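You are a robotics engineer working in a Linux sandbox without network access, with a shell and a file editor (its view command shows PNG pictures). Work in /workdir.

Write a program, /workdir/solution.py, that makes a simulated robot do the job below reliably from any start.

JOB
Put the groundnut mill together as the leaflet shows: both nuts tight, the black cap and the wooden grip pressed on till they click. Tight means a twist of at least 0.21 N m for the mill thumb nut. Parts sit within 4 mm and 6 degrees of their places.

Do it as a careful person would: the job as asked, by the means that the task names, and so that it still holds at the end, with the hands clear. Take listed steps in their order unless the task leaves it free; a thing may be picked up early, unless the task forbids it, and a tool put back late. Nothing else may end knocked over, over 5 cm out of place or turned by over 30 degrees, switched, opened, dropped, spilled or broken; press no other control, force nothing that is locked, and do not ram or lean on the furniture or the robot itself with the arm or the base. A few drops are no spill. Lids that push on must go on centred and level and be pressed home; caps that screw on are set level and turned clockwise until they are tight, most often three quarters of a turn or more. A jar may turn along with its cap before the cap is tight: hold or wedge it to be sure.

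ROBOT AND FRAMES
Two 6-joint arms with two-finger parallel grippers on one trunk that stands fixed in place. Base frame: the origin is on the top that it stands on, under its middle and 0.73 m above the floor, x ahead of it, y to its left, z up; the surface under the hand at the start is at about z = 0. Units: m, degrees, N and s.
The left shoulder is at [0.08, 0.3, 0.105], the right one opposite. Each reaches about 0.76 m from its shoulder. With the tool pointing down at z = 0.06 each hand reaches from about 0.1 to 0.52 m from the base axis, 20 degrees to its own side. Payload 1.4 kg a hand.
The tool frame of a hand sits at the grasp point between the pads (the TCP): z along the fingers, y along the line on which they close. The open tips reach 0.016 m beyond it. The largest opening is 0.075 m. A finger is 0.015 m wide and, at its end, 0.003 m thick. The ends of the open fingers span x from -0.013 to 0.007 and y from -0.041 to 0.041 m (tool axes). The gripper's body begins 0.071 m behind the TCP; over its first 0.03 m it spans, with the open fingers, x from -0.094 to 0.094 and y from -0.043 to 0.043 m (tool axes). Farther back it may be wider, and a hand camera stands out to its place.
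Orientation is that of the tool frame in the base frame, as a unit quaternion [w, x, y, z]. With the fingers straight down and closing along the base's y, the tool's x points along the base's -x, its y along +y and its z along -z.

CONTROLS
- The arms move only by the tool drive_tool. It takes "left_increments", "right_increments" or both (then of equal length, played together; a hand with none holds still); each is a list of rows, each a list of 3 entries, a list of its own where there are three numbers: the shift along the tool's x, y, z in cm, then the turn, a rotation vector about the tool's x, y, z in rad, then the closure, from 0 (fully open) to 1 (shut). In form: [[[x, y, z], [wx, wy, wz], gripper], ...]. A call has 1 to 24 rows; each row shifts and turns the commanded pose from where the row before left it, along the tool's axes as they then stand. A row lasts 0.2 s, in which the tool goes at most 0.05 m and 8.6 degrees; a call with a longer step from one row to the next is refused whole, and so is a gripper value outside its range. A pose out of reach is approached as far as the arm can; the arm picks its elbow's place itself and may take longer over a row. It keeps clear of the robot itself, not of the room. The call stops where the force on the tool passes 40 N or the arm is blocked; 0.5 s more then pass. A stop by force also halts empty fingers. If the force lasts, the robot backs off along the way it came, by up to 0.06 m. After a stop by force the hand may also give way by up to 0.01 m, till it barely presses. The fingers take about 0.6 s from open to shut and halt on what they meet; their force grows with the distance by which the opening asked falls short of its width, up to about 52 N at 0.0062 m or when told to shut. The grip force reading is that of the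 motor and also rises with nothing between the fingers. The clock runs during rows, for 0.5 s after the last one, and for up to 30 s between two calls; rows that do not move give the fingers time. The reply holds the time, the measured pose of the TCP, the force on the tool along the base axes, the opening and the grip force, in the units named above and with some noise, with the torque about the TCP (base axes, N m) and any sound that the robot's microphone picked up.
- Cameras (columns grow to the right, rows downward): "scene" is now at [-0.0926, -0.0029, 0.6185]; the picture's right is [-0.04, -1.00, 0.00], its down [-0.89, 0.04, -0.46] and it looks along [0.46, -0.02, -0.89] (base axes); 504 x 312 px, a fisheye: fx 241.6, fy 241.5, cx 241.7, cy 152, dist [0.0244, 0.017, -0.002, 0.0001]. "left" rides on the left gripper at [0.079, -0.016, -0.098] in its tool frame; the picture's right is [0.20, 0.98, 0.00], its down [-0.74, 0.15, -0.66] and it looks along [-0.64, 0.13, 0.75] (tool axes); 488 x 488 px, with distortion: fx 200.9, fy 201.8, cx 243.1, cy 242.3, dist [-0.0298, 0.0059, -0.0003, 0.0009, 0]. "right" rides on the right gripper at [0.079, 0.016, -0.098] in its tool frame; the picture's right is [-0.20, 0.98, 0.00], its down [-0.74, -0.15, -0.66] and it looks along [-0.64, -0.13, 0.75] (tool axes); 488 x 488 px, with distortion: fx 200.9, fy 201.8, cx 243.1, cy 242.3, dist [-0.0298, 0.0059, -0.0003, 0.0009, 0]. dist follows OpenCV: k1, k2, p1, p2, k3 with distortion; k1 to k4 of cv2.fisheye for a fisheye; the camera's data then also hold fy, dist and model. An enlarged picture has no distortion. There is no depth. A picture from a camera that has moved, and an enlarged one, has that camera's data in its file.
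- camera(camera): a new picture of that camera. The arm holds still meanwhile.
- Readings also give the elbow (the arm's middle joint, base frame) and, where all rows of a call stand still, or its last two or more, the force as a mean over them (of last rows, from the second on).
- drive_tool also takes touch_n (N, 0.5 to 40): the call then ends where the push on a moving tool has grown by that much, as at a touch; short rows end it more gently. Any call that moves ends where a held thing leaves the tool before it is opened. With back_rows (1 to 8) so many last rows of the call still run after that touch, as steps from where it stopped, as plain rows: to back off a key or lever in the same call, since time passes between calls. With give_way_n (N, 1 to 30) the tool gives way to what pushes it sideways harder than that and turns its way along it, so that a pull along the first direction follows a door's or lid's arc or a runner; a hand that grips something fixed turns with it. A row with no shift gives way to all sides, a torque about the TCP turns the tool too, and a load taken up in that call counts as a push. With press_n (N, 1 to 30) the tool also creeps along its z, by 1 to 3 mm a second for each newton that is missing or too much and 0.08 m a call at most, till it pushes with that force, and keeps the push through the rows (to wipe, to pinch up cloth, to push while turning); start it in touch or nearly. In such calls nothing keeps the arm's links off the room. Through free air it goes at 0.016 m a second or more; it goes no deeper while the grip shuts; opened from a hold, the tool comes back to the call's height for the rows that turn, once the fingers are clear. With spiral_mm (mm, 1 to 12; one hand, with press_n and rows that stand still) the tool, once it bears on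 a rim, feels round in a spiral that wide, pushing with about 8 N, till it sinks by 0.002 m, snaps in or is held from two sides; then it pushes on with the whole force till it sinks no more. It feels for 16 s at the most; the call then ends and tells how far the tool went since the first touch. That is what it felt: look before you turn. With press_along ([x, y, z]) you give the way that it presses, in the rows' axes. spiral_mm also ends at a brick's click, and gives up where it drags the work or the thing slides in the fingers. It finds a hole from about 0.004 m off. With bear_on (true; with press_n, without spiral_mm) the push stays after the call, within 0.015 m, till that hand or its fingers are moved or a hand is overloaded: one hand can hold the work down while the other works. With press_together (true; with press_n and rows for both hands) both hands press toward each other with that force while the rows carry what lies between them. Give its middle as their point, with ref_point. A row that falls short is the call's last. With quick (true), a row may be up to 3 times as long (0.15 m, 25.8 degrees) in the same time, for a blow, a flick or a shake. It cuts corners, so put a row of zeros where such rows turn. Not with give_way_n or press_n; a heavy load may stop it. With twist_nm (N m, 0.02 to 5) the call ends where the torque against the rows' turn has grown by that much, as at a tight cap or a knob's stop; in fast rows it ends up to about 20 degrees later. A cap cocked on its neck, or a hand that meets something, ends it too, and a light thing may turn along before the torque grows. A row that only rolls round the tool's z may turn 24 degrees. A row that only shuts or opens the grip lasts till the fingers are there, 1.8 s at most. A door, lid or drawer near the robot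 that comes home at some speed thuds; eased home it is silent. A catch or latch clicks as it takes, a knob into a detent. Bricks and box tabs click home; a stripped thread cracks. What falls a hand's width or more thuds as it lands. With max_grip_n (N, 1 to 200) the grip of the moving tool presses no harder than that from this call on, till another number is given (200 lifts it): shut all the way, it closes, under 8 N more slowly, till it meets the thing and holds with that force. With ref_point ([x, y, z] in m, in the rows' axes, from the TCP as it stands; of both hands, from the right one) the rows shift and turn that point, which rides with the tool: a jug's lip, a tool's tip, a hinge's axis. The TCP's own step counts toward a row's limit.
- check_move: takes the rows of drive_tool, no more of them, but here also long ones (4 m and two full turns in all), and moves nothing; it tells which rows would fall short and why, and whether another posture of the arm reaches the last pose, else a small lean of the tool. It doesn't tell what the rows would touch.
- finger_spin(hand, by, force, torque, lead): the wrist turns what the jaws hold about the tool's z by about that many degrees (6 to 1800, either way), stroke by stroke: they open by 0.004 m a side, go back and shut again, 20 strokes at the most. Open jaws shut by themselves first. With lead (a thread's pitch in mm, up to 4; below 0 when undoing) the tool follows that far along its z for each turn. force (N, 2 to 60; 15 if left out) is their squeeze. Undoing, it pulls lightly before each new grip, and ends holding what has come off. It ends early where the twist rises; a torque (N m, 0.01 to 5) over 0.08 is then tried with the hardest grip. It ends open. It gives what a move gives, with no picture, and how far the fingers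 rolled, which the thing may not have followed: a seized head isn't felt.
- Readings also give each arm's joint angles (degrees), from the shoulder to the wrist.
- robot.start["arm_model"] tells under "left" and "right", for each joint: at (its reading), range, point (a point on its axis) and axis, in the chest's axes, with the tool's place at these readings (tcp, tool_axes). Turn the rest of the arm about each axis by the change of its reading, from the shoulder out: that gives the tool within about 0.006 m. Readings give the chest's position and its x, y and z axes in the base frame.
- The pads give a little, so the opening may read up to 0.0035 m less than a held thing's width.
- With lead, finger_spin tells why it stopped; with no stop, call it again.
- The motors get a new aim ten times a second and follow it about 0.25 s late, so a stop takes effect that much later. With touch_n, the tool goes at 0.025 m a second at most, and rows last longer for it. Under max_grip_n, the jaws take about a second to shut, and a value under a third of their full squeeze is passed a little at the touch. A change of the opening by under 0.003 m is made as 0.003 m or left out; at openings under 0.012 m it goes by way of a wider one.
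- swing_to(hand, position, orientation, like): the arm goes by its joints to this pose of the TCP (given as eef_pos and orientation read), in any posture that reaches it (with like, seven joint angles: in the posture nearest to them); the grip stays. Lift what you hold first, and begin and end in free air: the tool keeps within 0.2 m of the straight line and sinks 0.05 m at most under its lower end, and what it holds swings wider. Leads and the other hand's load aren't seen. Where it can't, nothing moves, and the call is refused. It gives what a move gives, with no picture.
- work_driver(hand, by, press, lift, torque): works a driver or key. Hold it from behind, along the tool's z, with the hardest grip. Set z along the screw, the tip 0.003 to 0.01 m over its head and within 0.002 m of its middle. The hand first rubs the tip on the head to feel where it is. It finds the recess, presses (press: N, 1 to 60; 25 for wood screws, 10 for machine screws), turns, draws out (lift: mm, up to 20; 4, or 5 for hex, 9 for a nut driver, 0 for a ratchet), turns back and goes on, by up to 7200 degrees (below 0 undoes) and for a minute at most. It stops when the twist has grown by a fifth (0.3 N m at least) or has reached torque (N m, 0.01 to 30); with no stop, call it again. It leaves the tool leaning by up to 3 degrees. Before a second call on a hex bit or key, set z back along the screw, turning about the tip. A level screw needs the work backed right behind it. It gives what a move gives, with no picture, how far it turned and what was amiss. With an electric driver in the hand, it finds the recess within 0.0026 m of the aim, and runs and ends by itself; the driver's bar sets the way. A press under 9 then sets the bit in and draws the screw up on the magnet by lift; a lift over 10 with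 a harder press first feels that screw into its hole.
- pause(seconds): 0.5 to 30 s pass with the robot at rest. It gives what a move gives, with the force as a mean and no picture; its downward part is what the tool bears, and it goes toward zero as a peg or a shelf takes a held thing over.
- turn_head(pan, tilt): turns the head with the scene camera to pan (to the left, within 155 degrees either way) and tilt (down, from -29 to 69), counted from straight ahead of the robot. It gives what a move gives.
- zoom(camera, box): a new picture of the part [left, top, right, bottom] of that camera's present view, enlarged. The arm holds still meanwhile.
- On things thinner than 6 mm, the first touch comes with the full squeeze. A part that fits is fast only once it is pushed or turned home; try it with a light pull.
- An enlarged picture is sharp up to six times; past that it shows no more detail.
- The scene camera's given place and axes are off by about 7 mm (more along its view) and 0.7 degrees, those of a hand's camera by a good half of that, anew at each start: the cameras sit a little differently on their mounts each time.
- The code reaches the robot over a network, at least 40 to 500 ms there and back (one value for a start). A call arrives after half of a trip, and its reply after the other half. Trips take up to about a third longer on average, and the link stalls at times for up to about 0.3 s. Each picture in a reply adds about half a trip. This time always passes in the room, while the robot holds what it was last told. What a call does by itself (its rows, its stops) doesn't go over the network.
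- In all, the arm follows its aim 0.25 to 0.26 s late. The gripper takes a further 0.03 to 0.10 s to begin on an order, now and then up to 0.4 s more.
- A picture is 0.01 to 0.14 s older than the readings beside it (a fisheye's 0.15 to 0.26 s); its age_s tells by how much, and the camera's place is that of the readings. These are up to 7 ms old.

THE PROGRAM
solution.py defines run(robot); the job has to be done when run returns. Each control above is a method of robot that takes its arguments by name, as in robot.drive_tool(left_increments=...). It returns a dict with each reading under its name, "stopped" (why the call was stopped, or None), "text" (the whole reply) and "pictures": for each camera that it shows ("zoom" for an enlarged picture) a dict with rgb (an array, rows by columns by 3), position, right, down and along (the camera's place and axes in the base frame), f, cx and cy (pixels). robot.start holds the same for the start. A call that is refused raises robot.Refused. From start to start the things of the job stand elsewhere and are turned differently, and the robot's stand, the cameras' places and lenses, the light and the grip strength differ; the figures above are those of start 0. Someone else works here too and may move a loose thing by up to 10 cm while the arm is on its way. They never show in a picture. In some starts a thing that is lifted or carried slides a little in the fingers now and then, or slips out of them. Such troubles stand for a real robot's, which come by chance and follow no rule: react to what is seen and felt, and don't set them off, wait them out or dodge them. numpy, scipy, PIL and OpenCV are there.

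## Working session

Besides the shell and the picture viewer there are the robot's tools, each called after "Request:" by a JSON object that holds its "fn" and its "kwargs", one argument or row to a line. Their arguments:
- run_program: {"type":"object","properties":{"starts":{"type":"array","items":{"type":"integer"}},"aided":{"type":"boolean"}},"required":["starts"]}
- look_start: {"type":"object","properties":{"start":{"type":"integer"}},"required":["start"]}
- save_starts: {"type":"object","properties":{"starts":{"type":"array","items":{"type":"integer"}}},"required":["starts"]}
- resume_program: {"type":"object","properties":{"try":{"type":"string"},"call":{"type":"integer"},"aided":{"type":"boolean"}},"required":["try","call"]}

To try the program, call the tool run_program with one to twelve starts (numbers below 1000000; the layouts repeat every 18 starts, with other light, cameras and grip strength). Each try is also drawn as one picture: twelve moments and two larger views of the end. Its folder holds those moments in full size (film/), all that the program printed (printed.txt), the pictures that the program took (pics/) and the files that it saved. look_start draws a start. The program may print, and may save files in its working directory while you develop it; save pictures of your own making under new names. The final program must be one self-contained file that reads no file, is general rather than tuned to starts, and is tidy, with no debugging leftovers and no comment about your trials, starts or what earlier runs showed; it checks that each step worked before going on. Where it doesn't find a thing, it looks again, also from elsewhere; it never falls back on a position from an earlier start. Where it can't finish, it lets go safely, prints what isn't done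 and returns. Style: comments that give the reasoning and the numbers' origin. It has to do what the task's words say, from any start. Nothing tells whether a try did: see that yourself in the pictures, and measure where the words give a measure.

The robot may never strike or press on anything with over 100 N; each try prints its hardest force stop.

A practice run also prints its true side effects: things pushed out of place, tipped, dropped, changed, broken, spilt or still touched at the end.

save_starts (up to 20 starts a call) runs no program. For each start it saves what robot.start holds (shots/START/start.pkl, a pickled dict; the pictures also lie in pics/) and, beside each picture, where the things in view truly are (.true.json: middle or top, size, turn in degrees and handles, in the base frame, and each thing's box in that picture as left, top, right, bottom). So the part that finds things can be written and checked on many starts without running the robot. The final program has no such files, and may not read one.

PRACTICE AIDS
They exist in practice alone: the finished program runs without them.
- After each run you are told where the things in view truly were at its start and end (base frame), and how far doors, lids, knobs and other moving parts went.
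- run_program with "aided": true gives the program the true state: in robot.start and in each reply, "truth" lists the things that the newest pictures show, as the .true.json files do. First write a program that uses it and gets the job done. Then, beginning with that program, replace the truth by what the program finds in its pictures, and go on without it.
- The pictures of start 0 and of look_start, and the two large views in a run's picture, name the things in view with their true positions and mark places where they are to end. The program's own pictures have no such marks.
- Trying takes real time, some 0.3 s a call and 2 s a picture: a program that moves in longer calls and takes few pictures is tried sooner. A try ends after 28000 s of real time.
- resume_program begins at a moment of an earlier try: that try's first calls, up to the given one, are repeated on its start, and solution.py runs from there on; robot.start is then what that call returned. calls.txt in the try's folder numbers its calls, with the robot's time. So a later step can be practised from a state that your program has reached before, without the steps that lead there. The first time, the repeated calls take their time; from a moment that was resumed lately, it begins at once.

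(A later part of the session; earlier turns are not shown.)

```bash
cd /workdir/dev; cat p9_job.py
```

```text
# ----------------------------------------------------------------------------
# Choosing how to move a part, taking it up and putting it on.
# ----------------------------------------------------------------------------
class Move:
    """A part goes from `source` to `target` (its poses, each spun about its own axis to
    suit the grasp): onto its seat, which it enters turned by `twist`, or onto the table."""

    def __init__(self, merit, arm, grasp, source, target, twist=0.0, seat=None):
        self.merit, self.arm, self.grasp = merit, arm, grasp
        self.source, self.target, self.twist, self.seat = source, target, twist, seat

    def at(self, height, twist=0.0):
        """The part's pose over its target."""
        return shifted(self.target @ upright((0, 0, 0), twist), (height - self.target[2, 3]) * UP)


def approach(name, grasp, T):
    """The offset from which the hand goes straight to its grasp on a part at T."""
    tool = T @ grasp.tool
    if name == "spindle" and T[2, 2] > 0.9:
        return -0.045 * tool[:3, 2]
    if grasp.slanted is not None:
        return 0.045 * T[:3, :3] @ grasp.slanted
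    near = carry(T, KINDS[name].skin)
    near = near[np.linalg.norm((near - tool[:3, 3])[:, :2], axis=1) < 0.03]
    return UP * (near[:, 2].max() - tool[2, 3] + 0.035)


ENOUGH = 0.08  # the least merit with which a move is tried


def best_pair(picks, puts, grasps):
    """The grasp that serves best at both ends of a move, and its merit (None if none serves)."""
    both = np.minimum(picks, puts)
    merits = np.where(both > ENOUGH, both - [g.cost for g in grasps], -np.inf)
    i = int(np.argmax(merits + 0.2 * (picks + puts)))
    return i, merits[i] if both[i] > ENOUGH else None


class Fitter(Table):
    def pick_merits(self, space, arm, name, T, grasps):
        """For each grasp, how well the arm can take the part from T, and in which spin."""
        spun = alike(KINDS[name], T)
        tools = spun[None] @ np.array([g.tool for g in grasps])[:, None]
        ways = np.zeros(tools.shape[:2] + (4, 3))
        for i, grasp in enumerate(grasps):
            way = T[:3, :3].T @ approach(name, grasp, T)
            ways[i] = np.array([0, 0.6, 1.3, 0])[:, None] * ((spun[:, :3, :3] @ way)[:, None] if T[2, 2] > 0.9
                                                           else T[:3, :3] @ way)
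        ways[..., 3, 2] = 0.058
        tools = np.repeat(tools[:, :, None], 4, 2)
        tools[..., :3, 3] += ways
        merits = space.merit(arm, tools, grasps[0].gap).min(2)
        # Of equally good ways, the one with the wrist straightest; the closing line level.
        q = np.nan_to_num(arm.joints(tools[:, :, 0]))
        merits = merits - 0.1 * np.abs(q[..., 5]) - (T[2, 2] < 0.9) * np.abs(tools[:, :, 0, 2, 1]) * (merits > 0) * merits
        return merits.max(1), spun[merits.argmax(1)]

    def seat_merits(self, space, arm, seat, tools, width):
        """For each tool pose on the part, how well the arm can bring it to its seat,
        in which spin, and with which twist."""
        spun = alike(KINDS[seat.name], self.stand @ seat.place)
        heights = np.linspace(seat.top + 9 * MM, seat.release + 4 * MM, 4) - seat.height
        twists, shares = [0.0], [1, 1, 1, 1]
        if seat.name == "bridge":  # above the studs it is free to turn on the spindle
            twists, shares = np.array([0, -15, 15, -30, 30]) * DEG, [1, 0, 0, 0]
        if seat.name == "crank":  # it goes on as the hexagon stands, and then turns the spindle
            twist = wrap(yaw_of(self.fitted[1].T) - yaw_of(spun[0]), 60 * DEG)
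            twists, shares, heights = [twist, twist - np.sign(twist) * 60 * DEG], [1, 1, 0.5, 0], heights[[0, 3, 3, 3]]
        ways = np.array([[[shifted(T @ upright((0, 0, 0), twist * share), z * UP) for share, z in zip(shares, heights)]
                          for twist in twists] for T in spun])
        paths = ways @ tools[:, None, None, None]
        roll = np.nan_to_num(arm.joints(paths[..., -1, :, :]))[..., 5]
        merits = space.merit(arm, paths, width + 8 * MM).min(-1) - 0.1 * np.abs(roll) - 0.2 * np.abs(twists)
        spin, twist = np.divmod(merits.reshape(len(tools), -1).argmax(1), len(twists))
        return merits.max((1, 2)), spun[spin], np.array(twists)[twist]

    def space_at(self, arm, part, step):
        """The free space as it will be when the given step begins."""
        earlier = SEATS[len(self.fitted):step]
        return self.space(arm, [part] + [p for seat in earlier for p in self.named(seat.name)],
                          [Part(seat.name, self.stand @ seat.place) for seat in earlier])

    def seat_ways(self, part, step):
        """For each arm: the space at that step, the grasps with which it can seat the part, and how."""
        grasps, ways = np.array(grasps_for(part.name)), []
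        for arm in self.arms:
            space = self.space_at(arm, part, step)
            merits, targets, twists = self.seat_merits(space, arm, SEATS[step], np.array([g.tool for g in grasps]),
                                                       max(g.width for g in grasps))
            able = merits > ENOUGH
            if able.any():
                ways.append((arm, space, grasps[able], merits[able], targets[able], twists[able]))
        return ways

    def direct_move(self, part, T, step, ways):
        """The best way to take a part from T straight to its seat, or None."""
        moves = []
        for arm, space, grasps, puts, targets, twists in ways:
            picks, sources = self.pick_merits(space, arm, part.name, T, grasps)
            i, merit = best_pair(picks, puts, grasps)
            if merit is not None:
                moves.append(Move(merit, arm, grasps[i], sources[i], targets[i], twists[i], SEATS[step]))
        return max(moves, key=lambda move: move.merit, default=None)

    def free_spots(self, part, rest):
        """Poses on clear table in the head's sight, those in easy reach of both arms first."""
        spots = grid((0.14, -0.28), (0.5, min(self.left_edge - 0.08, 0.4)), 0.03)
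        things = np.vstack([carry(self.stand, STAND_SKIN), self.clutter]
                           + [carry(p.T, p.kind.skin) for p in self.loose if p is not part])
        room = cKDTree(things * [1, 1, 0]).query(spots)[0] - np.linalg.norm(
            (carry(rest, part.kind.corners) - carry(rest, part.kind.middle))[:, :2], axis=1).max() * (
            0.6 if part.name in ("crank", "bridge") else 1)
        eye = self.head.eye[:3, 3]
        seen = np.isinf(first_hit(self.scene(but=part), eye, unit(spots - eye)))
        worth = np.minimum(room, 0.05) - 0.1 * np.linalg.norm(spots - [0.3, 0, 0], axis=1)
        chosen = []
        for spot in spots[np.argsort(-worth)][((room > 0.012) & seen)[np.argsort(-worth)]]:
            if all(length(spot - other) > 0.05 for other in chosen):
                chosen.append(spot)
        period = part.kind.period if rest[2, 2] ** 2 > 0.9 else 2 * np.pi
        rest, tree = shifted(rest, -carry(rest, part.kind.middle) * [1, 1, 0]), cKDTree(things * [1, 1, 0])
        poses = [upright(spot, yaw) @ rest for spot in chosen for yaw in np.arange(0, period + 1e-6, 30 * DEG)]
        return [T for T in poses if tree.query(carry(T, part.kind.skin) * [1, 1, 0])[0].min() > 0.012]

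    def staging_move(self, part, step, ways):
        """The best way to set a part down where it can go on to its seat from, or None."""
        grasps, starts, best = np.array(grasps_for(part.name)), [], None
        for arm in self.arms:
            space = self.space(arm, [part])
            picks, sources = self.pick_merits(space, arm, part.name, part.T, grasps)
            able = np.argsort(-picks + [g.cost for g in grasps])[:min(np.sum(picks > ENOUGH), 40)]
            if len(able):
                starts.append((arm, space, grasps[able], picks[able], sources[able]))
        for tried, T in enumerate(self.free_spots(part, rests_of(part.name)[0])):
            if not starts or best and best.merit > 0.9 - 0.01 * tried:
                break
            onward = self.direct_move(part, T, step, ways)
            for arm, space, some, picks, sources in starts * bool(onward):
                puts, targets = self.pick_merits(space, arm, part.name, T, some)
                i, merit = best_pair(picks, puts, some)
                if merit is not None:
                    merit = min(merit, onward.merit) + 0.2 * (merit + onward.merit)
                    if best is None or merit > best.merit:
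                        best = Move(merit, arm, some[i], sources[i], targets[i])
        return best

    def choose_move(self, part, step):
        ways = self.seat_ways(part, step)
        direct = self.direct_move(part, part.T, step, ways)
        if direct and direct.merit > 0.3:
            return direct
        staging = self.staging_move(part, step, ways)
        if staging and (direct is None or staging.merit > 0.6):
            return staging
        if direct is None:
            raise Trouble(f"no arm can bring the {part.name} from where it lies")
        return direct

    # ---- taking up

    def take(self, part, move):
        arm, grasp, kind = move.arm, move.grasp, part.kind
        self.bring_out(arm)
        part.T = move.source
        way = approach(part.name, grasp, part.T)
        self.travel(arm, shifted(part.T @ grasp.tool, 1.3 * way), grasp.gap)
        self.sight(arm, part, rough=True)
        arm.settle(shifted(part.T @ grasp.tool, 0.75 * way), within=2 * MM)
        self.sight(arm, part)
        if arm.line(shifted(part.T @ grasp.tool, 2 * MM * UP), touch_n=25):
            raise Trouble(f"the fingers met something on their way to the {part.name}")
        self.sight(arm, part)
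        arm.settle(part.T @ grasp.tool, within=1 * MM)
        hold = inverse(arm.tool) @ part.T
        arm.set_gap(0)
        if abs(arm.opening + 1.5 * MM - grasp.width) > 4 * MM:
            raise Trouble(f"the fingers closed to {arm.opening / MM:.0f} mm on the {part.name}")
        hold[1, 3] -= carry(hold, grasp.point)[1]  # closing has centred it
        self.loose.remove(part)
        self.held = arm, part, hold
        self.grasp = grasp
        stopped = arm.line(shifted(arm.tool, 0.058 * UP))
        self.see_hold()
        if stopped:
            raise Trouble(f"the {part.name} could not be lifted")

    def sight(self, arm, part, rough=False):
        """Corrects the arm's readings, and the part's turn, by how the hand's camera sees
        the part. The spindle is too slim for that; its holder serves instead."""
        mark = self.named("holder")[0] if part.name == "spindle" and part.T[2, 2] > 0.9 else part
        kind, reach = mark.kind, 0.032 if rough else 0.008  # far from the mill a hand is up to 25 mm off
        view = arm.look(around(np.vstack([carry(p.T, p.kind.corners) for p in (mark, part)]), reach))
        lean = 1.0 if kind.size > 0.025 else 0.5 if rough else 0.2  # a small part shows too little of its tilt
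        T, support = locate(view, kind.solids, mark.T, self.scene(but=mark) + [arm.hand()],
                            (0.4 * reach, np.array([lean, lean, 4]) * DEG), reach, wide=rough)
        if support < (0.35 if rough else 0.3):
            self.loose = [p for p in self.loose if p not in (mark, part)]
            raise Trouble(f"the {mark.name} is not where it was")
        # The part rests level, so a tilt in the picture is the hand's.
        tilt, middle = swing(T[:3, :3] @ mark.T[2, :3], UP), carry(T, kind.middle)
        arm.is_at(shifted(turned_about(arm.tool, tilt, middle), mark.middle - middle))
        if kind.period or mark.T[2, 2] < 0.9:
            mark.T = turned_about(mark.T, UP * turn_of(T @ inverse(mark.T))[2], mark.middle)
        if mark is not part:
            view.eye = arm.tool @ arm.mount
            self.see_lean(view, part, [arm.hand()])

    def see_lean(self, view, spindle, others, upright_at=None):
        """Measures how the spindle leans in its bore. Its hexagon, whose turn is not known, is left out."""
        others = others + self.scene(but=spindle) + [(spindle.kind.solids[2:], spindle.T)]
        spindle.T = fit([view], spindle.kind.solids[:2], spindle.T, others,
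                        (0.3 * MM, [0.8 * DEG, 0.8 * DEG, 1e-3]), upright_at, 3 * MM, np.array([0, 0, 0.015]))[0]

    def see_hold(self, view=None):
        """Measures how the part sits in the fingers."""
        arm, part, hold = self.held
        if abs(arm.opening + 1.5 * MM - self.grasp.width) > 5 * MM:
            self.held = None
            raise Trouble(f"the {part.name} has slipped out of the fingers")
        view = view or arm.look(around(carry(arm.tool @ hold, part.kind.corners), 6 * MM))
        eye, view.eye = view.eye, arm.mount
        fingers = [(hand_solids(arm.opening), np.eye(4))]
        spread = (np.array([1.5, 0.7, 1.5]) * MM, np.array([2, 3, 2]) * DEG)
        solids, pivot = part.kind.solids, self.grasp.point
        seen, support, _ = fit([view], solids, hold, fingers, spread, reach=2.5 * MM, pivot=pivot)
        if support < 0.45:  # it has slid between the pads, or turned on them
            turns = [(0, a, 0) for a in (0, -6, 6, -12, 12, -20, 20, -30, 30)]
            turns += [a * hold[:3, :3] @ unit(np.cross(pivot, UP)) for a in (-16, -8, 8, 16) if part.name == "hopper"]
            starts = sorted((slide_to_edges(view, solids, turned_about(hold, np.multiply(by, DEG), carry(hold, pivot)),
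                                            fingers, 0.012) for by in turns), key=lambda start: -start[1])
            for start, _ in starts[:3]:
                other = fit([view], solids, start, fingers, (np.array([8, 1, 8]) * MM, np.array([5, 20, 5]) * DEG),
                            hold, 3 * MM, pivot)
                if other[1] > support + 0.08:
                    seen, support, _ = other
        if not part.kind.period:  # a round part's spin does not show
            seen = pose(seen[:3, 3], turn(swing(hold[:3, 2], seen[:3, 2])) @ hold[:3, :3])
        self.held, view.eye = (arm, part, seen), eye

    # ---- putting on

    def see_peg(self, view, seat):
        """How far the top of the peg that takes a part is from where it should be. Seen in
        the same picture as the part, it makes up for what the bearings are off as well."""
        others = [self.held[0].hand()] + self.load()
        if seat.name == "nut":
            stud = STAND[6 if seat.place[0, 3] > 0 else 4]
            others += [([s for s in STAND if s is not stud], self.stand)] + self.scene()[1:]
            return (fit([view], [stud], self.stand, others, (np.array([1.5, 1.5, 0.7]) * MM, 1e-3))[0] - self.stand)[:3, 3]
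        if seat.name == "grip":
            crank, pin = self.fitted[10], [PIN * MM, 0, 0.041]
            crank.T = fit([view], crank.kind.solids, crank.T, self.scene(but=crank) + others,
                          (0.8 * MM, np.array([1, 1, 4]) * DEG), self.stand @ SEATS[10].place, pivot=np.zeros(3))[0]
            return carry(crank.T, pin) - carry(self.stand @ SEATS[10].place, pin)
        spindle = self.fitted[1]
        self.see_lean(view, spindle, others, upright(self.stand[:3, 3] + SEATS[1].height * UP, yaw_of(spindle.T)))
        return carry(spindle.T, [0, 0, 0.187]) - self.stand[:3, 3] - TIP * MM * UP

    def observe(self, seat=None):
        """One picture tells where the held part is over the stand, or over the peg of a seat. Returns its pose."""
        arm = self.held[0]
        view = self.get_bearings(arm)
        self.see_hold(view)
        if seat:
            arm.is_at(shifted(arm.tool, -self.see_peg(view, seat)))
        return arm.tool @ self.held[2]

    def line_up(self, goal, mouths, peg):
        """Brings the held part to a pose, by eye, above all its points `mouths`.
        The arm scatters by most of a millimetre from one move to the next."""
        arm = self.held[0]
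        for attempt in range(5):
            T = self.observe(peg)
            miss = np.linalg.norm((carry(goal, mouths) - carry(T, mouths)) * [1, 1, 0.5], axis=1).max()
            if miss < (1.3 + 0.2 * attempt + 0.2 * (len(mouths) - 1)) * MM and angle_between(T[:3, 2], UP) < 1.5 * DEG:
                return
            arm.settle(goal @ inverse(self.held[2]), carry(self.held[2], mouths.mean(0)))

    def pass_gate(self, goal, mouths, peg):
        """Starts the held part on a peg; `goal` is its pose as the two just meet."""
        arm = self.held[0]
        for x, y in ((0, 0), (0, 0), (1, 0), (-1, 0), (0, 1), (0, -1)):
            self.line_up(shifted(goal, np.array([1.5 * x, 1.5 * y, 3]) * MM), mouths, peg)
            point = carry(self.held[2], mouths.mean(0))
            arm.nudge(point, -11 * MM * UP, 3)
            sunk = goal[2, 3] - self.observe()[2, 3]
            log('  SUNK %.1f' % (sunk / MM))
            if sunk > 3 * MM:
                return
            arm.nudge(point, 11 * MM * UP, 2)
        raise Trouble(f"the {self.held[1].name} does not go on")

    def start_on(self, seat, move):
        """Takes the held part to the mill and through its gates."""
        arm, part, hold = self.held
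        arm.bias, arm.drift = arm.at_mill
        self.travel(arm, move.at(seat.top + 15 * MM, move.twist) @ inverse(hold))
        self.observe()
        for height, mouths in seat.gates:
            twist = move.twist if height == seat.top else 0.0
            if self.observe_height() - height > 0.02:
                arm.line(move.at(height + 6 * MM, twist) @ inverse(self.held[2]), touch_n=12)
            else:
                arm.settle(move.at(height + 3 * MM, twist) @ inverse(self.held[2]), carry(self.held[2], mouths.mean(0)))
            self.pass_gate(move.at(height, twist), mouths, seat if len(mouths) == 1 and height > 0.1 else None)

    def lower(self, goal):
        """Lowers the held part along its peg. Returns how far above the goal it has stuck."""
        self.held[0].line(goal @ inverse(self.held[2]), 0.025, touch_n=12)
        short = self.observe()[2, 3] - goal[2, 3]
        log('  LOWERED %.1f' % (short / MM))
        return short

    def let_go(self, seat, move):
        arm, part, _ = self.held
        arm.set_gap(self.grasp.width + 10 * MM)
        part.T, self.held = move.target, None
        arm.line(shifted(arm.tool, UP * (seat.top + 0.012 - seat.release)))
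        self.fitted.append(part)
        self.vantage(arm, 0.02)
        self.fitted.pop()
        self.inspect(arm, part, seat, seat.release)
        self.fitted.append(part)

    def inspect(self, arm, part, seat, highest):
        """Measures how far above its seat a part has come to rest, up to `highest`."""
        view = self.get_bearings(arm)
        others = self.scene(but=part) + [arm.hand()]
        fits = [fit([view], part.kind.solids, shifted(part.T, rise * UP), others, ([2 * MM, 2 * MM, 4 * MM], 1 * DEG),
                    reach=3 * MM, pivot=np.zeros(3)) for rise in np.arange(0, highest - seat.height + 0.012, 0.006)]
        T, support, _ = max(fits, key=lambda f: f[1] + 0.03 * (f is fits[0]))
        log('  INSPECT', part.name, 'sup %.2f' % support, (T[:3, 3] - part.T[:3, 3]) / MM, T[:2, 2] / DEG)

    def observe_height(self):
        return (self.held[0].tool @ self.held[2])[2, 3]

    def begin(self):
        for arm in self.arms:
            self.travel(arm, pose([0.33, arm.tool[1, 3], 0.3], hand_axes(0, 50 * DEG)))
            self.park(arm)
            arm.find_mount()
        self.robot.turn_head(pan=8, tilt=54)
        self.head = View(self.robot.camera(camera="scene")["pictures"]["scene"])
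        self.survey()

    def put_down(self, target):
        """Sets the held part on the table."""
        arm, part, hold = self.held
        self.travel(arm, shifted(target, 0.035 * UP) @ inverse(hold))
        self.see_hold()
        arm.line(shifted(target, -3 * MM * UP) @ inverse(self.held[2]), 0.025, touch_n=12)
        arm.set_gap(self.grasp.gap)
        part.T, self.held = target, None
        self.loose.append(part)
        arm.line(shifted(arm.tool, approach(part.name, self.grasp, target)))

    def back_off(self):
        """Lifts each hand straight up until it is in free air."""
        for arm in self.arms:
            load = carry(self.held[2], self.held[1].kind.skin) if self.held and self.held[0] is arm else None
            if load is None and arm.gap < arm.opening + MM:
                arm.set_gap(arm.opening + 12 * MM)
            path = arm.joints(lifted(arm.tool, np.arange(0, 0.2, 0.01)))
            path = path[:max(np.argmin(np.r_[arm.linkage.slack(path), -1] > 0), 1)]
            free = self.space(arm).clearance(arm, path, arm.opening, load) > 0.012
            if not free[0]:
                arm.follow(path[:np.argmax(free) + 1] if free.any() else path)

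    def step(self):
        step = len(self.fitted)
        name = SEATS[step].name
        for attempt in range(6):
            try:
                if not self.named(name):
                    self.survey()
                if not self.named(name):
                    raise Trouble(f"the {name} does not show")
                part = self.named(name)[0]
                move = self.choose_move(part, step)
                self.take(part, move)
                if move.seat:
                    return self.put_on(move.seat, move)
                self.put_down(move.target)
            except Trouble as trouble:
                print(f"{name}: {trouble}")
                log('TROUBLE', trouble)
                if self.held:
                    raise
                self.back_off()
        raise Trouble(f"the {name} is not fitted")
```

```bash
cd /workdir/dev; cat pa_finish.py harness.py main_dev.py build.sh lg pic off.py
```

```text
# ----------------------------------------------------------------------------
# Tightening the nuts, seating the crank and pressing on cap and grip.
# ----------------------------------------------------------------------------
PITCH = 1.25 * MM  # of the M8 studs
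SWIVEL = 7 * DEG  # a row's turn


class Assembler(Fitter):
    def put_on(self, seat, move):
        self.start_on(seat, move)
        if seat.name == "crank":
            self.engage(seat, move)
        elif seat.name in ("cap", "grip"):
            self.press(seat, move)
        else:
            self.lower(move.at(seat.release))
        self.let_go(seat, move)
        if seat.name == "nut":
            self.tighten(self.fitted[-1], seat)
        if seat.name == "collar":
            self.see_hexagon(move.arm)

    def see_hexagon(self, arm):
        """Measures how the spindle's hexagon is turned."""
        spindle = self.fitted[1]
        view = arm.look(around(carry(spindle.T, [[0, 0, 0.175]]), 0.016))
        others = self.scene(but=spindle) + [arm.hand()]
        fits = [fit([view], spindle.kind.solids[1:], upright(spindle.T[:3, 3], yaw), others,
                    (1.5 * MM, np.array([0.2, 0.2, 4]) * DEG), reach=1.5 * MM) for yaw in np.arange(0, 60, 5) * DEG]
        log('  HEX', [(round(yaw_of(T) / DEG), round(s, 2)) for T, s, _ in fits], true('spindle'))
        spindle.T = upright(spindle.T[:3, 3], yaw_of(max(fits, key=lambda f: f[1])[0]))

    def engage(self, seat, move):
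        """Lowers the crank over the hexagon and turns it, spindle and all, to its place."""
        arm = move.arm
        for more in np.array([0, 12, -12, 24, -24, 36, -36]) * DEG * -np.sign(move.twist):
            twist = move.twist + more
            if more:
                arm.line(move.at(TIP * MM - 7 * MM, twist) @ inverse(self.held[2]))
                self.observe()
            if self.lower(move.at(seat.release, twist)) < 5 * MM:
                break
            arm.nudge(carry(self.held[2], np.zeros(3)), 6 * MM * UP)
        else:
            raise Trouble("the crank does not go over the hexagon")
        for attempt in range(4):
            arm.through([move.at(seat.release, twist * share) @ inverse(self.held[2])
                         for share in np.linspace(1, 0, int(abs(twist) / (4 * DEG)) + 2)[1:]])
            twist = wrap(yaw_of(self.observe()) - yaw_of(move.target))
            if abs(twist) < 1.5 * DEG:
                break

    def press(self, seat, move):
        arm = move.arm
        self.lower(move.at(seat.height + 4 * MM))
        for n in range(12):
            stopped = arm.nudge(carry(self.held[2], np.zeros(3)), -3 * MM * UP, 2)
            log('  PRESS', n, arm.force, 'click' in arm.heard, stopped)
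            self.observe()
            if stopped or 'click' in arm.heard:
                log(arm.heard[-300:])
                break

    def widest_swivel(self, nut):
        """The arm and the tool poses, a row apart and clockwise, with which the nut
        can be turned farthest in one stroke. No arm can point straight down this high
        up, so the tilted hand swivels round the stud, where finger_spin would roll it."""
        best = None, []
        for arm in self.arms:
            space = self.space(arm, [nut])
            ahead = np.arctan2(*(nut.T[:2, 3] - arm.linkage.base[:2])[::-1])
            spun = np.array([upright(nut.T[:3, 3], ahead + a) for a in np.arange(17, -18, -1) * SWIVEL])
            for tilt in (30, 24, 18, 12):
                tools = spun @ Grasp((0, 0, 13), 0, tilt, 29.2, depth=7).tool
                able = space.merit(arm, lifted(tools, [0, 8 * MM, 35 * MM]), 0.044).min(1) > 0.15
                runs = np.split(np.arange(len(tools)), np.flatnonzero(np.diff(able)) + 1)
                run = max((run for run in runs if able[run[0]]), key=len, default=[])[:19]
                if len(run) > len(best[1]):
                    best = arm, tools[run]
        if len(best[1]) < 8:
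            raise Trouble("no arm has room to turn the nut")
        return best

    def tighten(self, nut, seat):
        """Screws a nut down, stroke by stroke, and then twists it tight."""
        arm, tools = self.widest_swivel(nut)
        log('SWIVEL', arm.side, len(tools) * SWIVEL / DEG, np.arccos(-tools[0, 2, 2]) / DEG)
        self.bring_out(arm)
        rise, at, gap = seat.release - seat.height, len(tools) // 2, 0.044
        self.travel(arm, shifted(tools[at], (rise + 0.03) * UP), gap)
        for above in (0.012, 0.0):
            self.get_bearings(arm)
            arm.settle(shifted(tools[at], (rise + above) * UP))
        self.get_bearings(arm)
        sag, firm, turned = arm.sag, 0, 0.0
        while firm < 3:
            if turned > 2 * 6 * 2 * np.pi:
                raise Trouble("the nut does not get tight")
            path = lifted(tools, [rise])[:, 0]
            arm.through(path[at::-1], gap=gap, sag=sag)
            arm.settle(path[0], within=1.5 * MM)
            sag = arm.sag
            if firm:
                # The arm overruns a stop and then pulls the nut back, so the last twists are slow.
                path = [turned_about(path[0], -a * UP, nut.T[:3, 3]) for a in np.arange(0, 45, 2) * DEG]
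            stopped = arm.through(path[1:], gap=0, twist_nm=0.45 if firm else 0.25)
            angle = -turn_of(arm.tool @ inverse(tools[0]))[2]
            log('  STROKE', firm, 'angle %.0f' % (angle / DEG), 'rise %.1f' % (rise / MM), bool(stopped))
            at, turned = int(np.clip(round(angle / SWIVEL), 0, len(tools) - 1)), turned + max(angle, SWIVEL)
            rise = max(rise - PITCH * angle / (2 * np.pi), 0)
            # It is tight when two slow twists running are stopped, the second almost at once.
            firm = 0 if not stopped else firm + 1 if firm < 2 or angle < 12 * DEG else firm
        arm.set_gap(gap)
        arm.line(shifted(arm.tool, 0.04 * UP))


# ======================= development harness (not in the final file)
import pickle, time, os, sys, traceback
np.set_printoptions(linewidth=200, suppress=True, precision=2)
LOG = open('log.txt', 'w')
def log(*a):
    print(f'[{Count.n}]', *a, file=LOG, flush=True)
class Count:
    n = 0
    last = -1
    arm = None
    truth = []
NAMES = {'bowl': 'paste bowl', 'spindle': 'mill spindle', 'worm': 'feed worm', 'hopper': 'mill hopper', 'bridge': 'bridge bar', 'collar': 'spacer collar', 'crank': 'mill crank', 'nut': 'mill thumb nut', 'cap': 'spindle cap', 'grip': 'crank grip', 'lower burr': 'lower burr', 'upper burr': 'upper burr'}
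def true(name):
    return ' '.join(f"{[round(c * 1000) for c in t['centre']]} yaw {t['yaw']:.0f} tilt {t['tilt']}" for t in Count.truth if t['name'] == NAMES[name])
class Spy:
    def __init__(s, r): s.r = r; s.start = r.start; s.Refused = r.Refused
    def __getattr__(s, k):
        f = getattr(s.r, k)
        def g(**kw):
            out = f(**kw); Count.n += 1
            if out.get('truth'):
                tr = out['truth']; Count.truth = tr['things'] if isinstance(tr, dict) else tr
            if k == 'drive_tool':
                h = 'left' if 'left_increments' in kw else 'right'
                extra = [l for l in out['text'].split('\n') if not l.startswith(('stops so far', 'left_', 'right_', 'time_s', 'chest', 'head pan', 'left joints', 'right joints'))]
                log('   drive', h[0], len(kw[h + '_increments']), {a: b for a, b in kw.items() if 'incr' not in a} or '', np.array(out[h + '_eef_pos']) * 1000,
                    'F', np.round(out[h + '_wrist_force']).astype(int), 'M', np.array(out[h + '_wrist_torque']), 'o %.1f' % (out[h + '_opening'] * 1000), out['stopped'] or '', ' '.join(extra).split('stopped in row')[0][:200])
            return out
        return g
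def overlay(view, scene, others=()):
    im = view.rgb.copy()
    for i, (s, T) in enumerate(scene):
        p, a = visible_edges(view, s, T, [x for j, x in enumerate(scene) if j != i] + list(others), 7)
        for u in (view.project(p) if len(p) else []): cv2.circle(im, tuple(np.round(u * 16).astype(int)), 12, (0, 255, 0), -1, cv2.LINE_AA, 4)
    return im
DUMP = open('views.pkl', 'wb')
def report(who, view, solids, T, sup, P, others, pivot):
    m = hull_of(solids).mean(0) if pivot is None else pivot
    name = next((k for k, v in KINDS.items() if v.solids is solids), 'stand' if solids[0] is STAND[0] else 'peg')
    log('   ', who, name, 'sup %.2f' % sup, 'd', (carry(T, m) - carry(P, m)) * 1000, 'r', turn_of(T @ inverse(P)) / DEG)
    cv2.imwrite(f'f{Count.n:04d}_{who}_{name.replace(" ", "")}.jpg', overlay(view, [(solids, T)], others)[..., ::-1])
    nm = lambda s: next((k for k, v in KINDS.items() if v.solids is s), None) or ('stand' if s[0] is STAND[0] else 'spindle' if len(s) < 3 else (abs(s[1].top[0, 1]) + 0.0006) * 2)
    pickle.dump(dict(n=Count.n, who=who, name=name, png=cv2.imencode('.png', view.rgb)[1], focal=view.focal, centre=view.centre, eye=view.eye, T=T, sup=sup, P=P, arm=Count.arm,
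                     others=[(nm(s), X) for s, X in others], truth=Count.truth), DUMP); DUMP.flush()
def caller():
    who = sys._getframe(2)
    while who.f_code.co_name.startswith('<'): who = who.f_back
    return who.f_code.co_name
_fit = fit
def fit(views, solids, T, others=(), spread=(5 * MM, 3 * DEG), prior=None, reach=4 * MM, pivot=None):
    out = _fit(views, solids, T, others, spread, prior, reach, pivot)
    if caller() not in ('judged', 'find_stand', 'locate', 'get_bearings', 'inspect', 'see_hexagon'):
        report(caller(), views[0], solids, out[0], out[1], T if prior is None else prior, others, pivot)
    return out
_locate = locate
def locate(view, solids, T, others, spread, reach, pivot=None, wide=False):
    out = _locate(view, solids, T, others, spread, reach, pivot, wide)
    report(caller(), view, solids, out[0], out[1], T, others, pivot); return out
_travel = Table.travel
def travel(s, arm, goal, gap=None):
    t = time.time(); _travel(s, arm, goal, gap); log('travel', arm.side, 'q', np.round(arm.q / DEG), 't %.1f' % (time.time() - t))
Table.travel = travel
_observe = Fitter.observe
def observe(s, *a):
    T = _observe(s, *a); p = s.held[1]
    log('  OBS', p.name, 'origin-stand', (T[:3, 3] - s.stand[:3, 3]) * 1000, 'lean', T[:2, 2] / DEG, 'yaw %.1f' % (yaw_of(T) / DEG), 'mid', carry(T, p.kind.middle) * 1000, 'TRUE', true(p.name)); return T
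Fitter.observe = observe
_take = Fitter.take
def take(s, part, m):
    T = m.source @ m.grasp.tool; Z = m.target @ m.grasp.tool
    f = lambda T: 'head %.0f tilt %.0f' % (np.arctan2(-T[0, 1], T[1, 1]) / DEG, np.arccos(-T[2, 2]) / DEG)
    log('=== TAKE', part.name, m.arm.side, 'merit %.2f' % m.merit, 'at', part.middle * 1000, f(T), '->', f(Z), 'pt', m.grasp.point * 1000, 'twist %.0f' % (m.twist / DEG)); return _take(s, part, m)
Fitter.take = take
_peg = Fitter.see_peg
def see_peg(s, *a):
    d = _peg(s, *a); log('  PEG', d * 1000); return d
Fitter.see_peg = see_peg
_inspect = Fitter.inspect
def inspect(s, arm, part, *a):
    n = Count.n
    try: return _inspect(s, arm, part, *a)
    finally: cv2.imwrite(f'f{Count.n:04d}_inspect.jpg', overlay(Count.view, [(part.kind.solids, part.T)], s.scene(but=part))[..., ::-1])
Fitter.inspect = inspect
_look = Arm.look
def look(s, *a):
    Count.view = _look(s, *a); Count.arm = (s.side, s.q.copy(), s.linkage.tool(s.q), s.mount, s.opening); return Count.view
Arm.look = look
_send = Arm.send
def send(s, *a, **k):
    out = _send(s, *a, **k); log('   sag', (s.aim - s.q) / DEG); return out
Arm.send = send
def pack(job):
    P = lambda p: p and (p.name, p.T)
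    arms = [{k: v for k, v in a.__dict__.items() if k not in ('robot', 'linkage', 'reply', 'lens')} for a in job.arms]
    d = {k: v for k, v in job.__dict__.items() if k not in ('robot', 'arms', 'loose', 'fitted', 'holder', 'held', 'head', 'grasp', 'move')}
    held = job.held and (job.arms.index(job.held[0]), P(job.held[1]), job.held[2], job.grasp.__dict__)
    lens = lambda v: {k: x for k, x in v.__dict__.items() if k not in ('rgb', 'log')}
    return dict(d=d, arms=arms, links=[a.linkage.__dict__ for a in job.arms], lenses=[lens(a.lens) for a in job.arms], loose=[P(p) for p in job.loose], fitted=[P(p) for p in job.fitted], held=held, head=lens(job.head), n=Count.n)
def unpack(S, robot, cls):
    def make(c, d):
        o = c.__new__(c); o.__dict__.update(d); return o
    job = make(cls, S['d']); job.robot = robot
    job.arms = [make(Arm, dict(a, robot=robot, linkage=make(Linkage, k), lens=make(View, l))) for a, k, l in zip(S['arms'], S['links'], S['lenses'])]
    job.loose = [Part(*p) for p in S['loose']]; job.fitted = [Part(*p) for p in S['fitted']]; job.loose += [Part(*S['holder'])] if S.get('holder') else []
    job.head = make(View, S['head']); job.held = S['held'] and (job.arms[S['held'][0]], Part(*S['held'][1]), S['held'][2])
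    if job.held: job.grasp = make(Grasp, S['held'][3])
    for a in job.arms:
        if not hasattr(a, 'at_mill'): a.at_mill = None
    Count.n = S['n']; return job
def save(job, tag):
    pickle.dump(pack(job), open(f'state_{tag}.pkl', 'wb')); log('#### saved', tag); print(tag, Count.n, end='; ')
def resume(robot, path, cls):
    job = unpack(pickle.load(open(path, 'rb')), robot, cls)
    return job
def run(robot):
    robot = Spy(robot)
    try:
        job = resume(robot, '/workdir/runs/026_start0/state_9t.pkl', Assembler)
        while len(job.fitted) < 13:
            job.step(); save(job, len(job.fitted))
            log('TRUE', [(p.name, true(p.name)) for p in job.fitted[-2:]])
    except Exception:
        log(traceback.format_exc()); print(traceback.format_exc()[-400:])
#!/bin/bash
cd /workdir/dev; cat p1_geom.py p2_vision.py p3_models.py p4_kin.py p5_find.py p6_arm.py p7_plan.py p8_table.py p9_job.py $(ls pa_*.py 2>/dev/null) harness.py ${1:-main_dev.py} > ../solution.py; python -m py_compile ../solution.py
#!/bin/bash
# lg RUN [from] [to] [grep -v pattern]
d=$(ls -d /workdir/runs/$1* | head -1)
awk -F'[][]' -v a=${2:-0} -v b=${3:-99999} '$2+0>=a && $2+0<=b' $d/log.txt | grep -Ev "${4:-  drive|get_bearings|see_hold|travel|   sag}" | sed 's/  */ /g' | cut -c1-${W:-170}
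#!/usr/bin/env python
# pic RUN size cols pattern...
import sys,glob,cv2
sys.path.insert(0,'/workdir/dev'); from mont import mont
d=sorted(glob.glob('/workdir/runs/'+sys.argv[1]+'*'))[0]
fs=[f for p in sys.argv[4:] for f in sorted(glob.glob(d+'/'+p+'*'))]
mont([cv2.imread(f)[...,::-1] for f in fs],int(sys.argv[3]),int(sys.argv[2]),'/tmp/m.png',[f.split('/')[-1][:-4] for f in fs]); print(len(fs))
import pickle,sys,os
os.environ['OMP_NUM_THREADS']='1'
os.chdir('/tmp')
src=open('/workdir/solution.py').read()
exec(src[:src.index('def run(robot)')])
sys.path.insert(0,'/workdir/dev'); from mont import mont
def log(*a): print(*a)
fit=_fit; locate=_locate
```

```bash
cd /workdir; ls runs/028_start0 | grep -v '^f0' ; cat runs/028_start0/printed.txt | head -20; W=230 dev/lg 028 616 740 '   sag|get_bearings|see_hold|travel|sight|see_lean' | cut -c1-230 | sed -n 1,140p
```

```text
calls.txt
film
film.png
log.txt
pics
printed.txt
solution.py
state_10.pkl
state_11.pkl
state_12.pkl
state_13.pkl
views.pkl
10 560; 11 616; 12 680; 13 738; [616] INSPECT crank sup 0.31 [ 0.03 -1.02 -0.29] [ 0.46 -1.82]
[616] #### saved 11
[616] TRUE [('collar', '[354, 20, 175] yaw 75 tilt 1'), ('crank', '[353, -27, 207] yaw -91 tilt 5')]
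[616] === TAKE cap right merit 0.80 at [256.88 -97.45 10. ] head 50 tilt 34 -> head 60 tilt 34 pt [ 0. 0. 11.] twist 0
[617] drive r 21 [247.5 -85.5 70.8] F [-1 0 3] M [-0.07 0.06 -0.02] o 40.0 
[619] drive r 3 [246.2 -88.2 54. ] F [ 0 -1 3] M [0. 0.1 0. ] o 40.0 
[620] drive r 2 [248.6 -90.4 53.7] F [-2 0 3] M [-0.08 0.11 -0.01] o 40.0 
[622] drive r 4 {'touch_n': 25} [248.9 -91.5 29.6] F [-1 1 3] M [-0.03 0.08 -0.03] o 40.0 
[624] drive r 2 [247.5 -90.6 27.9] F [1 0 2] M [-0.06 0.05 -0.04] o 40.0 
[625] drive r 1 [247.5 -90.6 27.8] F [ 1 -1 3] M [-0.05 0.11 -0.04] o 20.5 
[626] drive r 7 [244.3 -95.1 82.5] F [ 0 0 -4] M [ 0.09 -0.04 -0.05] o 20.5 
[628] drive r 22 [342.7 21.8 269.2] F [-6 -6 -8] M [ 0.01 -0.03 -0.11] o 20.5 
[629] OBS cap origin-stand [ -4.39 -5.51 240.75] lean [ 1.09 -0.5 ] yaw 59.5 mid [350.8 15.83 250.75] TRUE [350, 15, 251] yaw -3 tilt 1
[630] drive r 3 {'touch_n': 12} [348.7 28.9 250.8] F [5 4 5] M [-0.02 0.12 0.02] o 20.5 
[631] PEG [ 0.08 -1.27 -0.03]
[631] OBS cap origin-stand [ 2.08 2.94 221.33] lean [0.41 0.27] yaw 60.2 mid [357.15 24.41 231.33] TRUE [356, 22, 232] yaw -3 tilt 0
[632] drive r 2 [346.9 26.1 249.2] F [5 6 5] M [-0.02 0.13 -0.01] o 20.5 
[633] PEG [ 0.44 -0.43 -0. ]
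[633] OBS cap origin-stand [ -0.24 0.16 219.5 ] lean [0.35 0.36] yaw 60.2 mid [354.83 21.65 229.5 ] TRUE [354, 20, 230] yaw -3 tilt 0
[634] drive r 4 [348.4 28.1 242.6] F [-1 -2 2] M [0.06 0.03 0.04] o 20.5 
[635] OBS cap origin-stand [ 1.75 1.37 214.23] lean [0.43 1.09] yaw 60.3 mid [356.83 22.99 224.23] TRUE [356, 21, 225] yaw -3 tilt 1
[635] SUNK 2.8
[636] drive r 3 [347.6 27. 248.1] F [ 0 1 -3] M [0.05 0.09 0.04] o 20.5 
[637] PEG [ 0.6 -0.61 -0. ]
[637] OBS cap origin-stand [ 0.72 1.33 218.11] lean [-0.08 0.8 ] yaw 60.4 mid [355.71 22.9 228.11] TRUE [355, 20, 229] yaw -3 tilt 1
[638] drive r 2 [347.5 26.5 250.5] F [ 1 0 -4] M [0.05 0.05 0. ] o 20.5 
[639] PEG [ 0.73 -0.61 -0. ]
[639] OBS cap origin-stand [ 0.42 1.12 220.56] lean [-0.41 0.88] yaw 60.4 mid [355.35 22.7 230.56] TRUE [355, 20, 231] yaw -3 tilt 1
[640] drive r 4 [346.1 24.6 244.2] F [-1 -1 1] M [-0.02 0.1 0.02] o 20.5 
[641] OBS cap origin-stand [ -0.82 -1.37 215.58] lean [0.23 1.63] yaw 60.3 mid [354.22 20.34 225.58] TRUE [353, 18, 226] yaw -3 tilt 1
[641] SUNK 1.4
[642] drive r 3 [346.2 24.9 250.5] F [ 1 1 -2] M [ 0. 0.07 -0.02] o 20.5 
[643] PEG [ 0.77 -0.84 -0. ]
[643] OBS cap origin-stand [ -0.88 -0.31 220.66] lean [-0.32 0.87] yaw 60.3 mid [354.07 21.27 230.66] TRUE [353, 19, 231] yaw -3 tilt 1
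[644] drive r 2 [346.8 25.4 249.8] F [2 3 2] M [-0.1 0.06 -0.07] o 20.5 
[645] drive r 2 [349.6 25. 252.5] F [-6 -4 -6] M [-0.06 0.01 -0.06] o 20.5 
[646] drive r 2 [349.4 25. 249.2] F [3 3 4] M [-0.09 0.03 -0.03] o 20.5 
[647] drive r 2 [349.7 24.7 249.4] F [3 4 3] M [-0.08 0.01 -0.05] o 20.5 
[648] PEG [ 0.66 -0.67 -0. ]
[648] OBS cap origin-stand [ 1.46 0.96 219.5 ] lean [ 0.36 -0.25] yaw 60.8 mid [356.52 22.34 229.49] TRUE [356, 19, 230] yaw -2 tilt 1
[649] drive r 4 [350.8 25.7 240.1] F [-6 -5 -6] M [ 0. -0.04 -0.04] o 20.5 
[650] OBS cap origin-stand [ 2.38 0.88 211.28] lean [1.52 0.56] yaw 60.9 mid [357.65 22.41 221.28] TRUE [356, 20, 222] yaw -2 tilt 1
[650] SUNK 5.7
[651] drive r 2 {'touch_n': 12} [346.9 24.7 236.4] F [6 5 5] M [-0.04 0.04 0.07] o 20.5 
[652] OBS cap origin-stand [ 0.61 -1.86 206.47] lean [0.56 1.14] yaw 60.2 mid [355.71 19.77 216.47] TRUE [354, 18, 217] yaw -3 tilt 0
[652] LOWERED -2.0
[653] drive r 3 [347.5 24.9 235.5] F [ 0 -1 -1] M [0. 0.07 0.06] o 20.5 
[653] PRESS 0 [-0.4 -0.7 -1. ] False None
[654] OBS cap origin-stand [ 1.25 -0.98 206.04] lean [0.49 0.46] yaw 60.0 mid [356.34 20.52 216.04] TRUE [355, 19, 217] yaw -3 tilt 1
[655] drive r 3 [348.8 25.2 235. ] F [-6 -5 -2] M [-0.08 0. 0. ] o 20.5 
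[655] PRESS 1 [-5.8 -5. -1.9] False None
[656] OBS cap origin-stand [ 1.77 -0.41 206.13] lean [0.75 0.12] yaw 60.0 mid [356.9 21.04 216.12] TRUE [356, 19, 217] yaw -3 tilt 1
[657] drive r 3 [348.6 25.6 234.8] F [ 0 -1 5] M [-0.1 0.1 0.04] o 20.5 
[657] PRESS 2 [-0.2 -1.1 4.6] False None
[658] OBS cap origin-stand [ 1.75 -0.18 206.09] lean [0.99 0.05] yaw 60.0 mid [356.93 21.26 216.09] TRUE [356, 19, 217] yaw -3 tilt 1
[659] drive r 3 [349. 26.5 233.7] F [-3 -2 8] M [-0.12 0.02 0.03] o 20.5 
[659] PRESS 3 [-3.1 -2.2 7.5] False None
[660] OBS cap origin-stand [ 1.92 0.3 206.01] lean [1.19 0.02] yaw 59.8 mid [357.13 21.73 216.01] TRUE [356, 20, 217] yaw -3 tilt 1
[661] drive r 3 [349.5 26.3 233.2] F [-1 -2 15] M [-0.27 0.14 0.02] o 20.5 
[661] PRESS 4 [-1. -1.7 14.8] False None
[662] OBS cap origin-stand [ 1.78 0.46 206.04] lean [1.24 0. ] yaw 59.9 mid [357. 21.89 216.04] TRUE [356, 20, 217] yaw -3 tilt 1
[663] drive r 3 [349. 26.9 232.4] F [-2 -3 16] M [-0.3 0.13 -0.02] o 20.5 
[663] PRESS 5 [-2.2 -2.8 15.8] False None
[664] OBS cap origin-stand [ 1.7 1.01 205.95] lean [1.4 0.24] yaw 59.9 mid [356.95 22.48 215.95] TRUE [356, 21, 216] yaw -3 tilt 1
[665] drive r 3 [349.3 27.4 231.9] F [-5 -7 16] M [-0.31 0.09 -0.01] o 20.5 
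[665] PRESS 6 [-4.6 -6.8 15.7] False None
[666] OBS cap origin-stand [ 1.57 1.6 205.93] lean [1.44 0.32] yaw 59.9 mid [356.83 23.08 215.92] TRUE [356, 21, 216] yaw -3 tilt 0
[667] drive r 3 [349.7 27.6 230.6] F [-5 -5 19] M [-0.32 0.13 -0.03] o 20.5 
[667] PRESS 7 [-4.7 -5.2 19.2] False None
[668] OBS cap origin-stand [ 1.47 1.51 205.99] lean [1.75 0.63] yaw 59.9 mid [356.78 23.05 215.98] TRUE [356, 21, 216] yaw -3 tilt 0
[669] drive r 3 [350. 28.3 228.1] F [-6 -6 18] M [-0.34 0.14 -0.03] o 20.5 
[669] PRESS 8 [-6. -6.1 18.2] False None
[670] OBS cap origin-stand [ 1.5 1.36 206.05] lean [1.76 0.65] yaw 60.0 mid [356.81 22.9 216.04] TRUE [356, 22, 216] yaw -3 tilt 0
[671] drive r 3 [350.5 28.6 226.8] F [-6 -6 21] M [-0.26 0.06 -0.02] o 20.5 
[671] PRESS 9 [-5.6 -6.5 20.6] False None
[672] OBS cap origin-stand [ 1.48 1.51 206.07] lean [2.28 0.91] yaw 59.9 mid [356.89 23.1 216.06] TRUE [356, 22, 216] yaw -3 tilt 1
[673] drive r 3 [350.1 29.2 226. ] F [-8 -9 19] M [-0.17 0. -0.05] o 20.5 
[673] PRESS 10 [-8.1 -8.9 19.3] False None
[674] OBS cap origin-stand [ 1.47 1.73 205.95] lean [2.42 1.09] yaw 59.9 mid [356.9 23.35 215.94] TRUE [356, 22, 216] yaw -3 tilt 1
[675] drive r 3 [350.4 28.1 223.8] F [ -9 -10 22] M [-0.17 -0.04 -0.07] o 20.5 
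[675] PRESS 11 [-9.1 -9.7 22.1] False None
[676] OBS cap origin-stand [ 1.42 1.67 206.01] lean [2.59 1.37] yaw 59.9 mid [356.87 23.33 216. ] TRUE [356, 22, 216] yaw -3 tilt 1
[677] drive r 1 [350.5 26.1 204.8] F [-6 -4 -4] M [ 0.07 -0.01 -0.02] o 32.6 
[678] drive r 4 [347.1 22.7 225.8] F [-5 -6 -6] M [0.12 0. 0.01] o 32.6 
[679] drive r 6 [303.8 -21.9 254.2] F [3 1 0] M [ 0.05 -0.04 0.11] o 32.6 
[680] INSPECT cap sup 0.00 [ 0.07 -0.03 0.25] [ 0.01 -0. ]
[680] #### saved 12
[680] TRUE [('crank', '[354, -27, 207] yaw -91 tilt 5'), ('cap', '[354, 18, 217] yaw -9 tilt 1')]
[680] === TAKE grip right merit 0.32 at [ 606.26 -263.44 13.41] head -24 tilt 29 -> head 170 tilt 58 pt [ 0. 0. 20.] twist 0
[681] drive r 24 [ 587. -216.7 145.8] F [-11 -1 -4] M [0.02 0.11 0.05] o 41.6 
[682] drive r 5 [ 608. -245.7 85.3] F [-11 -1 -2] M [0.03 0.03 0.1 ] o 41.6 
[684] drive r 5 [ 607.3 -265.1 59.3] F [2 0 2] M [ 0.05 0.09 -0.01] o 41.6 
[685] drive r 2 [ 608.5 -266.2 60. ] F [-10 0 -1] M [0.07 0.08 0.01] o 41.6 
[687] drive r 4 {'touch_n': 25} [ 607.8 -267.6 28.2] F [4 1 1] M [-0.08 0.1 -0.04] o 41.6 
[689] drive r 2 [ 610.7 -268.2 30.6] F [-8 0 -1] M [ 0.02 0.01 -0.07] o 41.6 
[690] drive r 2 [ 610.3 -268.4 30.3] F [6 2 1] M [-0.03 0.05 -0.05] o 41.6 
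[691] drive r 2 [ 608.5 -268.7 27.6] F [8 2 1] M [-0.01 0.03 -0.05] o 41.6 
[692] drive r 2 [ 609. -269.9 27.8] F [-4 0 -3] M [-0.05 0.07 -0.07] o 41.6 
[693] drive r 1 [ 609.3 -269.5 28.5] F [-5 0 0] M [-0.03 0. -0.01] o 23.1 
[694] drive r 7 [ 607.1 -271. 89.3] F [0 0 1] M [-0.02 -0.06 -0.08] o 23.1 
[696] drive r 24 [ 379.7 -109.6 264. ] F [0 0 1] M [ 0.12 -0.03 -0.01] o 23.1 
[697] drive r 24 [351.5 -66.8 304. ] F [ 0 -2 1] M [ 0.16 0.04 -0.01] o 23.1 
[698] drive r 8 [347.9 -59.5 281.8] F [0 5 3] M [-0.01 0.1 0.02] o 23.1 
[699] OBS grip origin-stand [ 5.55 -83.4 255.24] lean [3.26 2.45] yaw 169.0 mid [362.14 -60.77 283.17] TRUE [363, -62, 281] yaw 167 tilt 4
[700] drive r 4 {'touch_n': 12} [341.1 -70.7 261.7] F [1 5 2] M [0.02 0.13 0.01] o 23.1 
[701] see_peg crank sup 0.61 d [ 0.52 -1.44 -0.47] r [ 0.83 0.26 -2. ]
[701] PEG [-2.55 -2. -1.83]
[701] OBS grip origin-stand [ 4.08 -91.95 235.59] lean [ 0.42 -0.35] yaw 170.8 mid [359.29 -70.69 263.58] TRUE [356, -73, 261] yaw 169 tilt 0
[702] drive r 2 [338.8 -70.4 261.9] F [ 2 2 -2] M [0.03 0.05 0.03] o 23.1 
[703] drive r 2 [338.5 -71.7 261.4] F [1 6 3] M [0.03 0.07 0.01] o 23.1 
[704] drive r 2 [338.1 -71.1 261.2] F [1 2 0] M [0.04 0.07 0.03] o 23.1 
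[705] see_peg crank sup 0.59 d [ 0.94 -0.95 -0.43] r [ 0.57 0.56 -1.75]
[705] PEG [-1.51 -1.34 -1.35]
[705] OBS grip origin-stand [ 1.69 -91.99 234.48] lean [0.63 0.08] yaw 171.5 mid [357. -70.53 262.48] TRUE [353, -74, 260] yaw 169 tilt 0
[706] drive r 4 [338.5 -70. 250.7] F [-1 -1 1] M [0.01 0.12 0. ] o 23.1 
[707] OBS grip origin-stand [ -1.45 -94.65 222.78] lean [1.14 1.11] yaw 171.4 mid [354.11 -72.68 250.77] TRUE [354, -73, 250] yaw 170 tilt 2
[707] SUNK 8.2
[708] drive r 4 {'touch_n': 12} [339.4 -70.6 236.6] F [-1 -3 1] M [-0.08 0.12 0.08] o 23.1 
[709] OBS grip origin-stand [ -0.06 -94.53 209.08] lean [ 0.2 -0.27] yaw 170.2 mid [355.04 -73.24 237.08] TRUE [355, -73, 237] yaw 168 tilt 0
[709] LOWERED 0.6
[710] drive r 3 [339.9 -69.8 233.9] F [ 1 -7 -2] M [0. 0.07 0.07] o 23.1 
[710] PRESS 0 [ 0.7 -7.4 -2.1] False None
[711] OBS grip origin-stand [ 0.8 -93.71 206.19] lean [ 0.06 -0.3 ] yaw 169.9 mid [355.84 -72.43 234.19] TRUE [355, -73, 234] yaw 168 tilt 0
[712] drive r 3 [340. -70.5 231.3] F [-1 -1 1] M [0. 0.06 0.01] o 23.1 
[712] PRESS 1 [-1.1 -1.4 1. ] False None
[713] OBS grip origin-stand [ 0.66 -94.55 203.77] lean [0.17 0.05] yaw 170.0 mid [355.75 -73.1 231.77] TRUE [355, -73, 231] yaw 168 tilt 1
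[714] drive r 3 [341.1 -70.5 230.3] F [-1 -2 2] M [0.05 0.14 0.06] o 23.1 
[714] PRESS 2 [-1.1 -2.3 2.1] False None
[715] OBS grip origin-stand [ 1.31 -94.12 202.9 ] lean [0.06 0.36] yaw 169.8 mid [356.34 -72.52 230.9 ] TRUE [356, -73, 231] yaw 168 tilt 1
[716] drive r 3 [341.4 -69. 230.1] F [ 0 -6 0] M [0.16 0.12 0.09] o 23.1 
[716] PRESS 3 [-0.3 -6.3 -0.2] False None
[717] OBS grip origin-stand [ 2.46 -93.68 203.49] lean [-0.52 -0.01] yaw 169.3 mid [357.21 -72.26 231.49] TRUE [357, -72, 231] yaw 167 tilt 1
[718] drive r 3 [341.7 -70.2 229.1] F [-2 -2 4] M [0.18 0.17 0.08] o 23.1 
[718] PRESS 4 [-1.5 -2.1 3.7] False None
[719] OBS grip origin-stand [ 3.26 -93.97 202.88] lean [-0.9 -0.25] yaw 168.9 mid [357.83 -72.67 230.88] TRUE [357, -73, 230] yaw 167 tilt 1
[720] drive r 3 [342.2 -70.6 228.7] F [-1 -1 5] M [0.23 0.15 0.07] o 23.1 
[720] PRESS 5 [-0.9 -1. 4.9] False None
[721] OBS grip origin-stand [ 3.45 -93.97 202.9 ] lean [-0.9 -0.36] yaw 168.8 mid [358.02 -72.72 230.9 ] TRUE [357, -73, 230] yaw 167 tilt 1
[722] drive r 3 [343.3 -70.2 228.4] F [-1 0 7] M [0.24 0.18 0.11] o 23.1 
[722] PRESS 6 [-0.9 -0.4 6.6] False None
```

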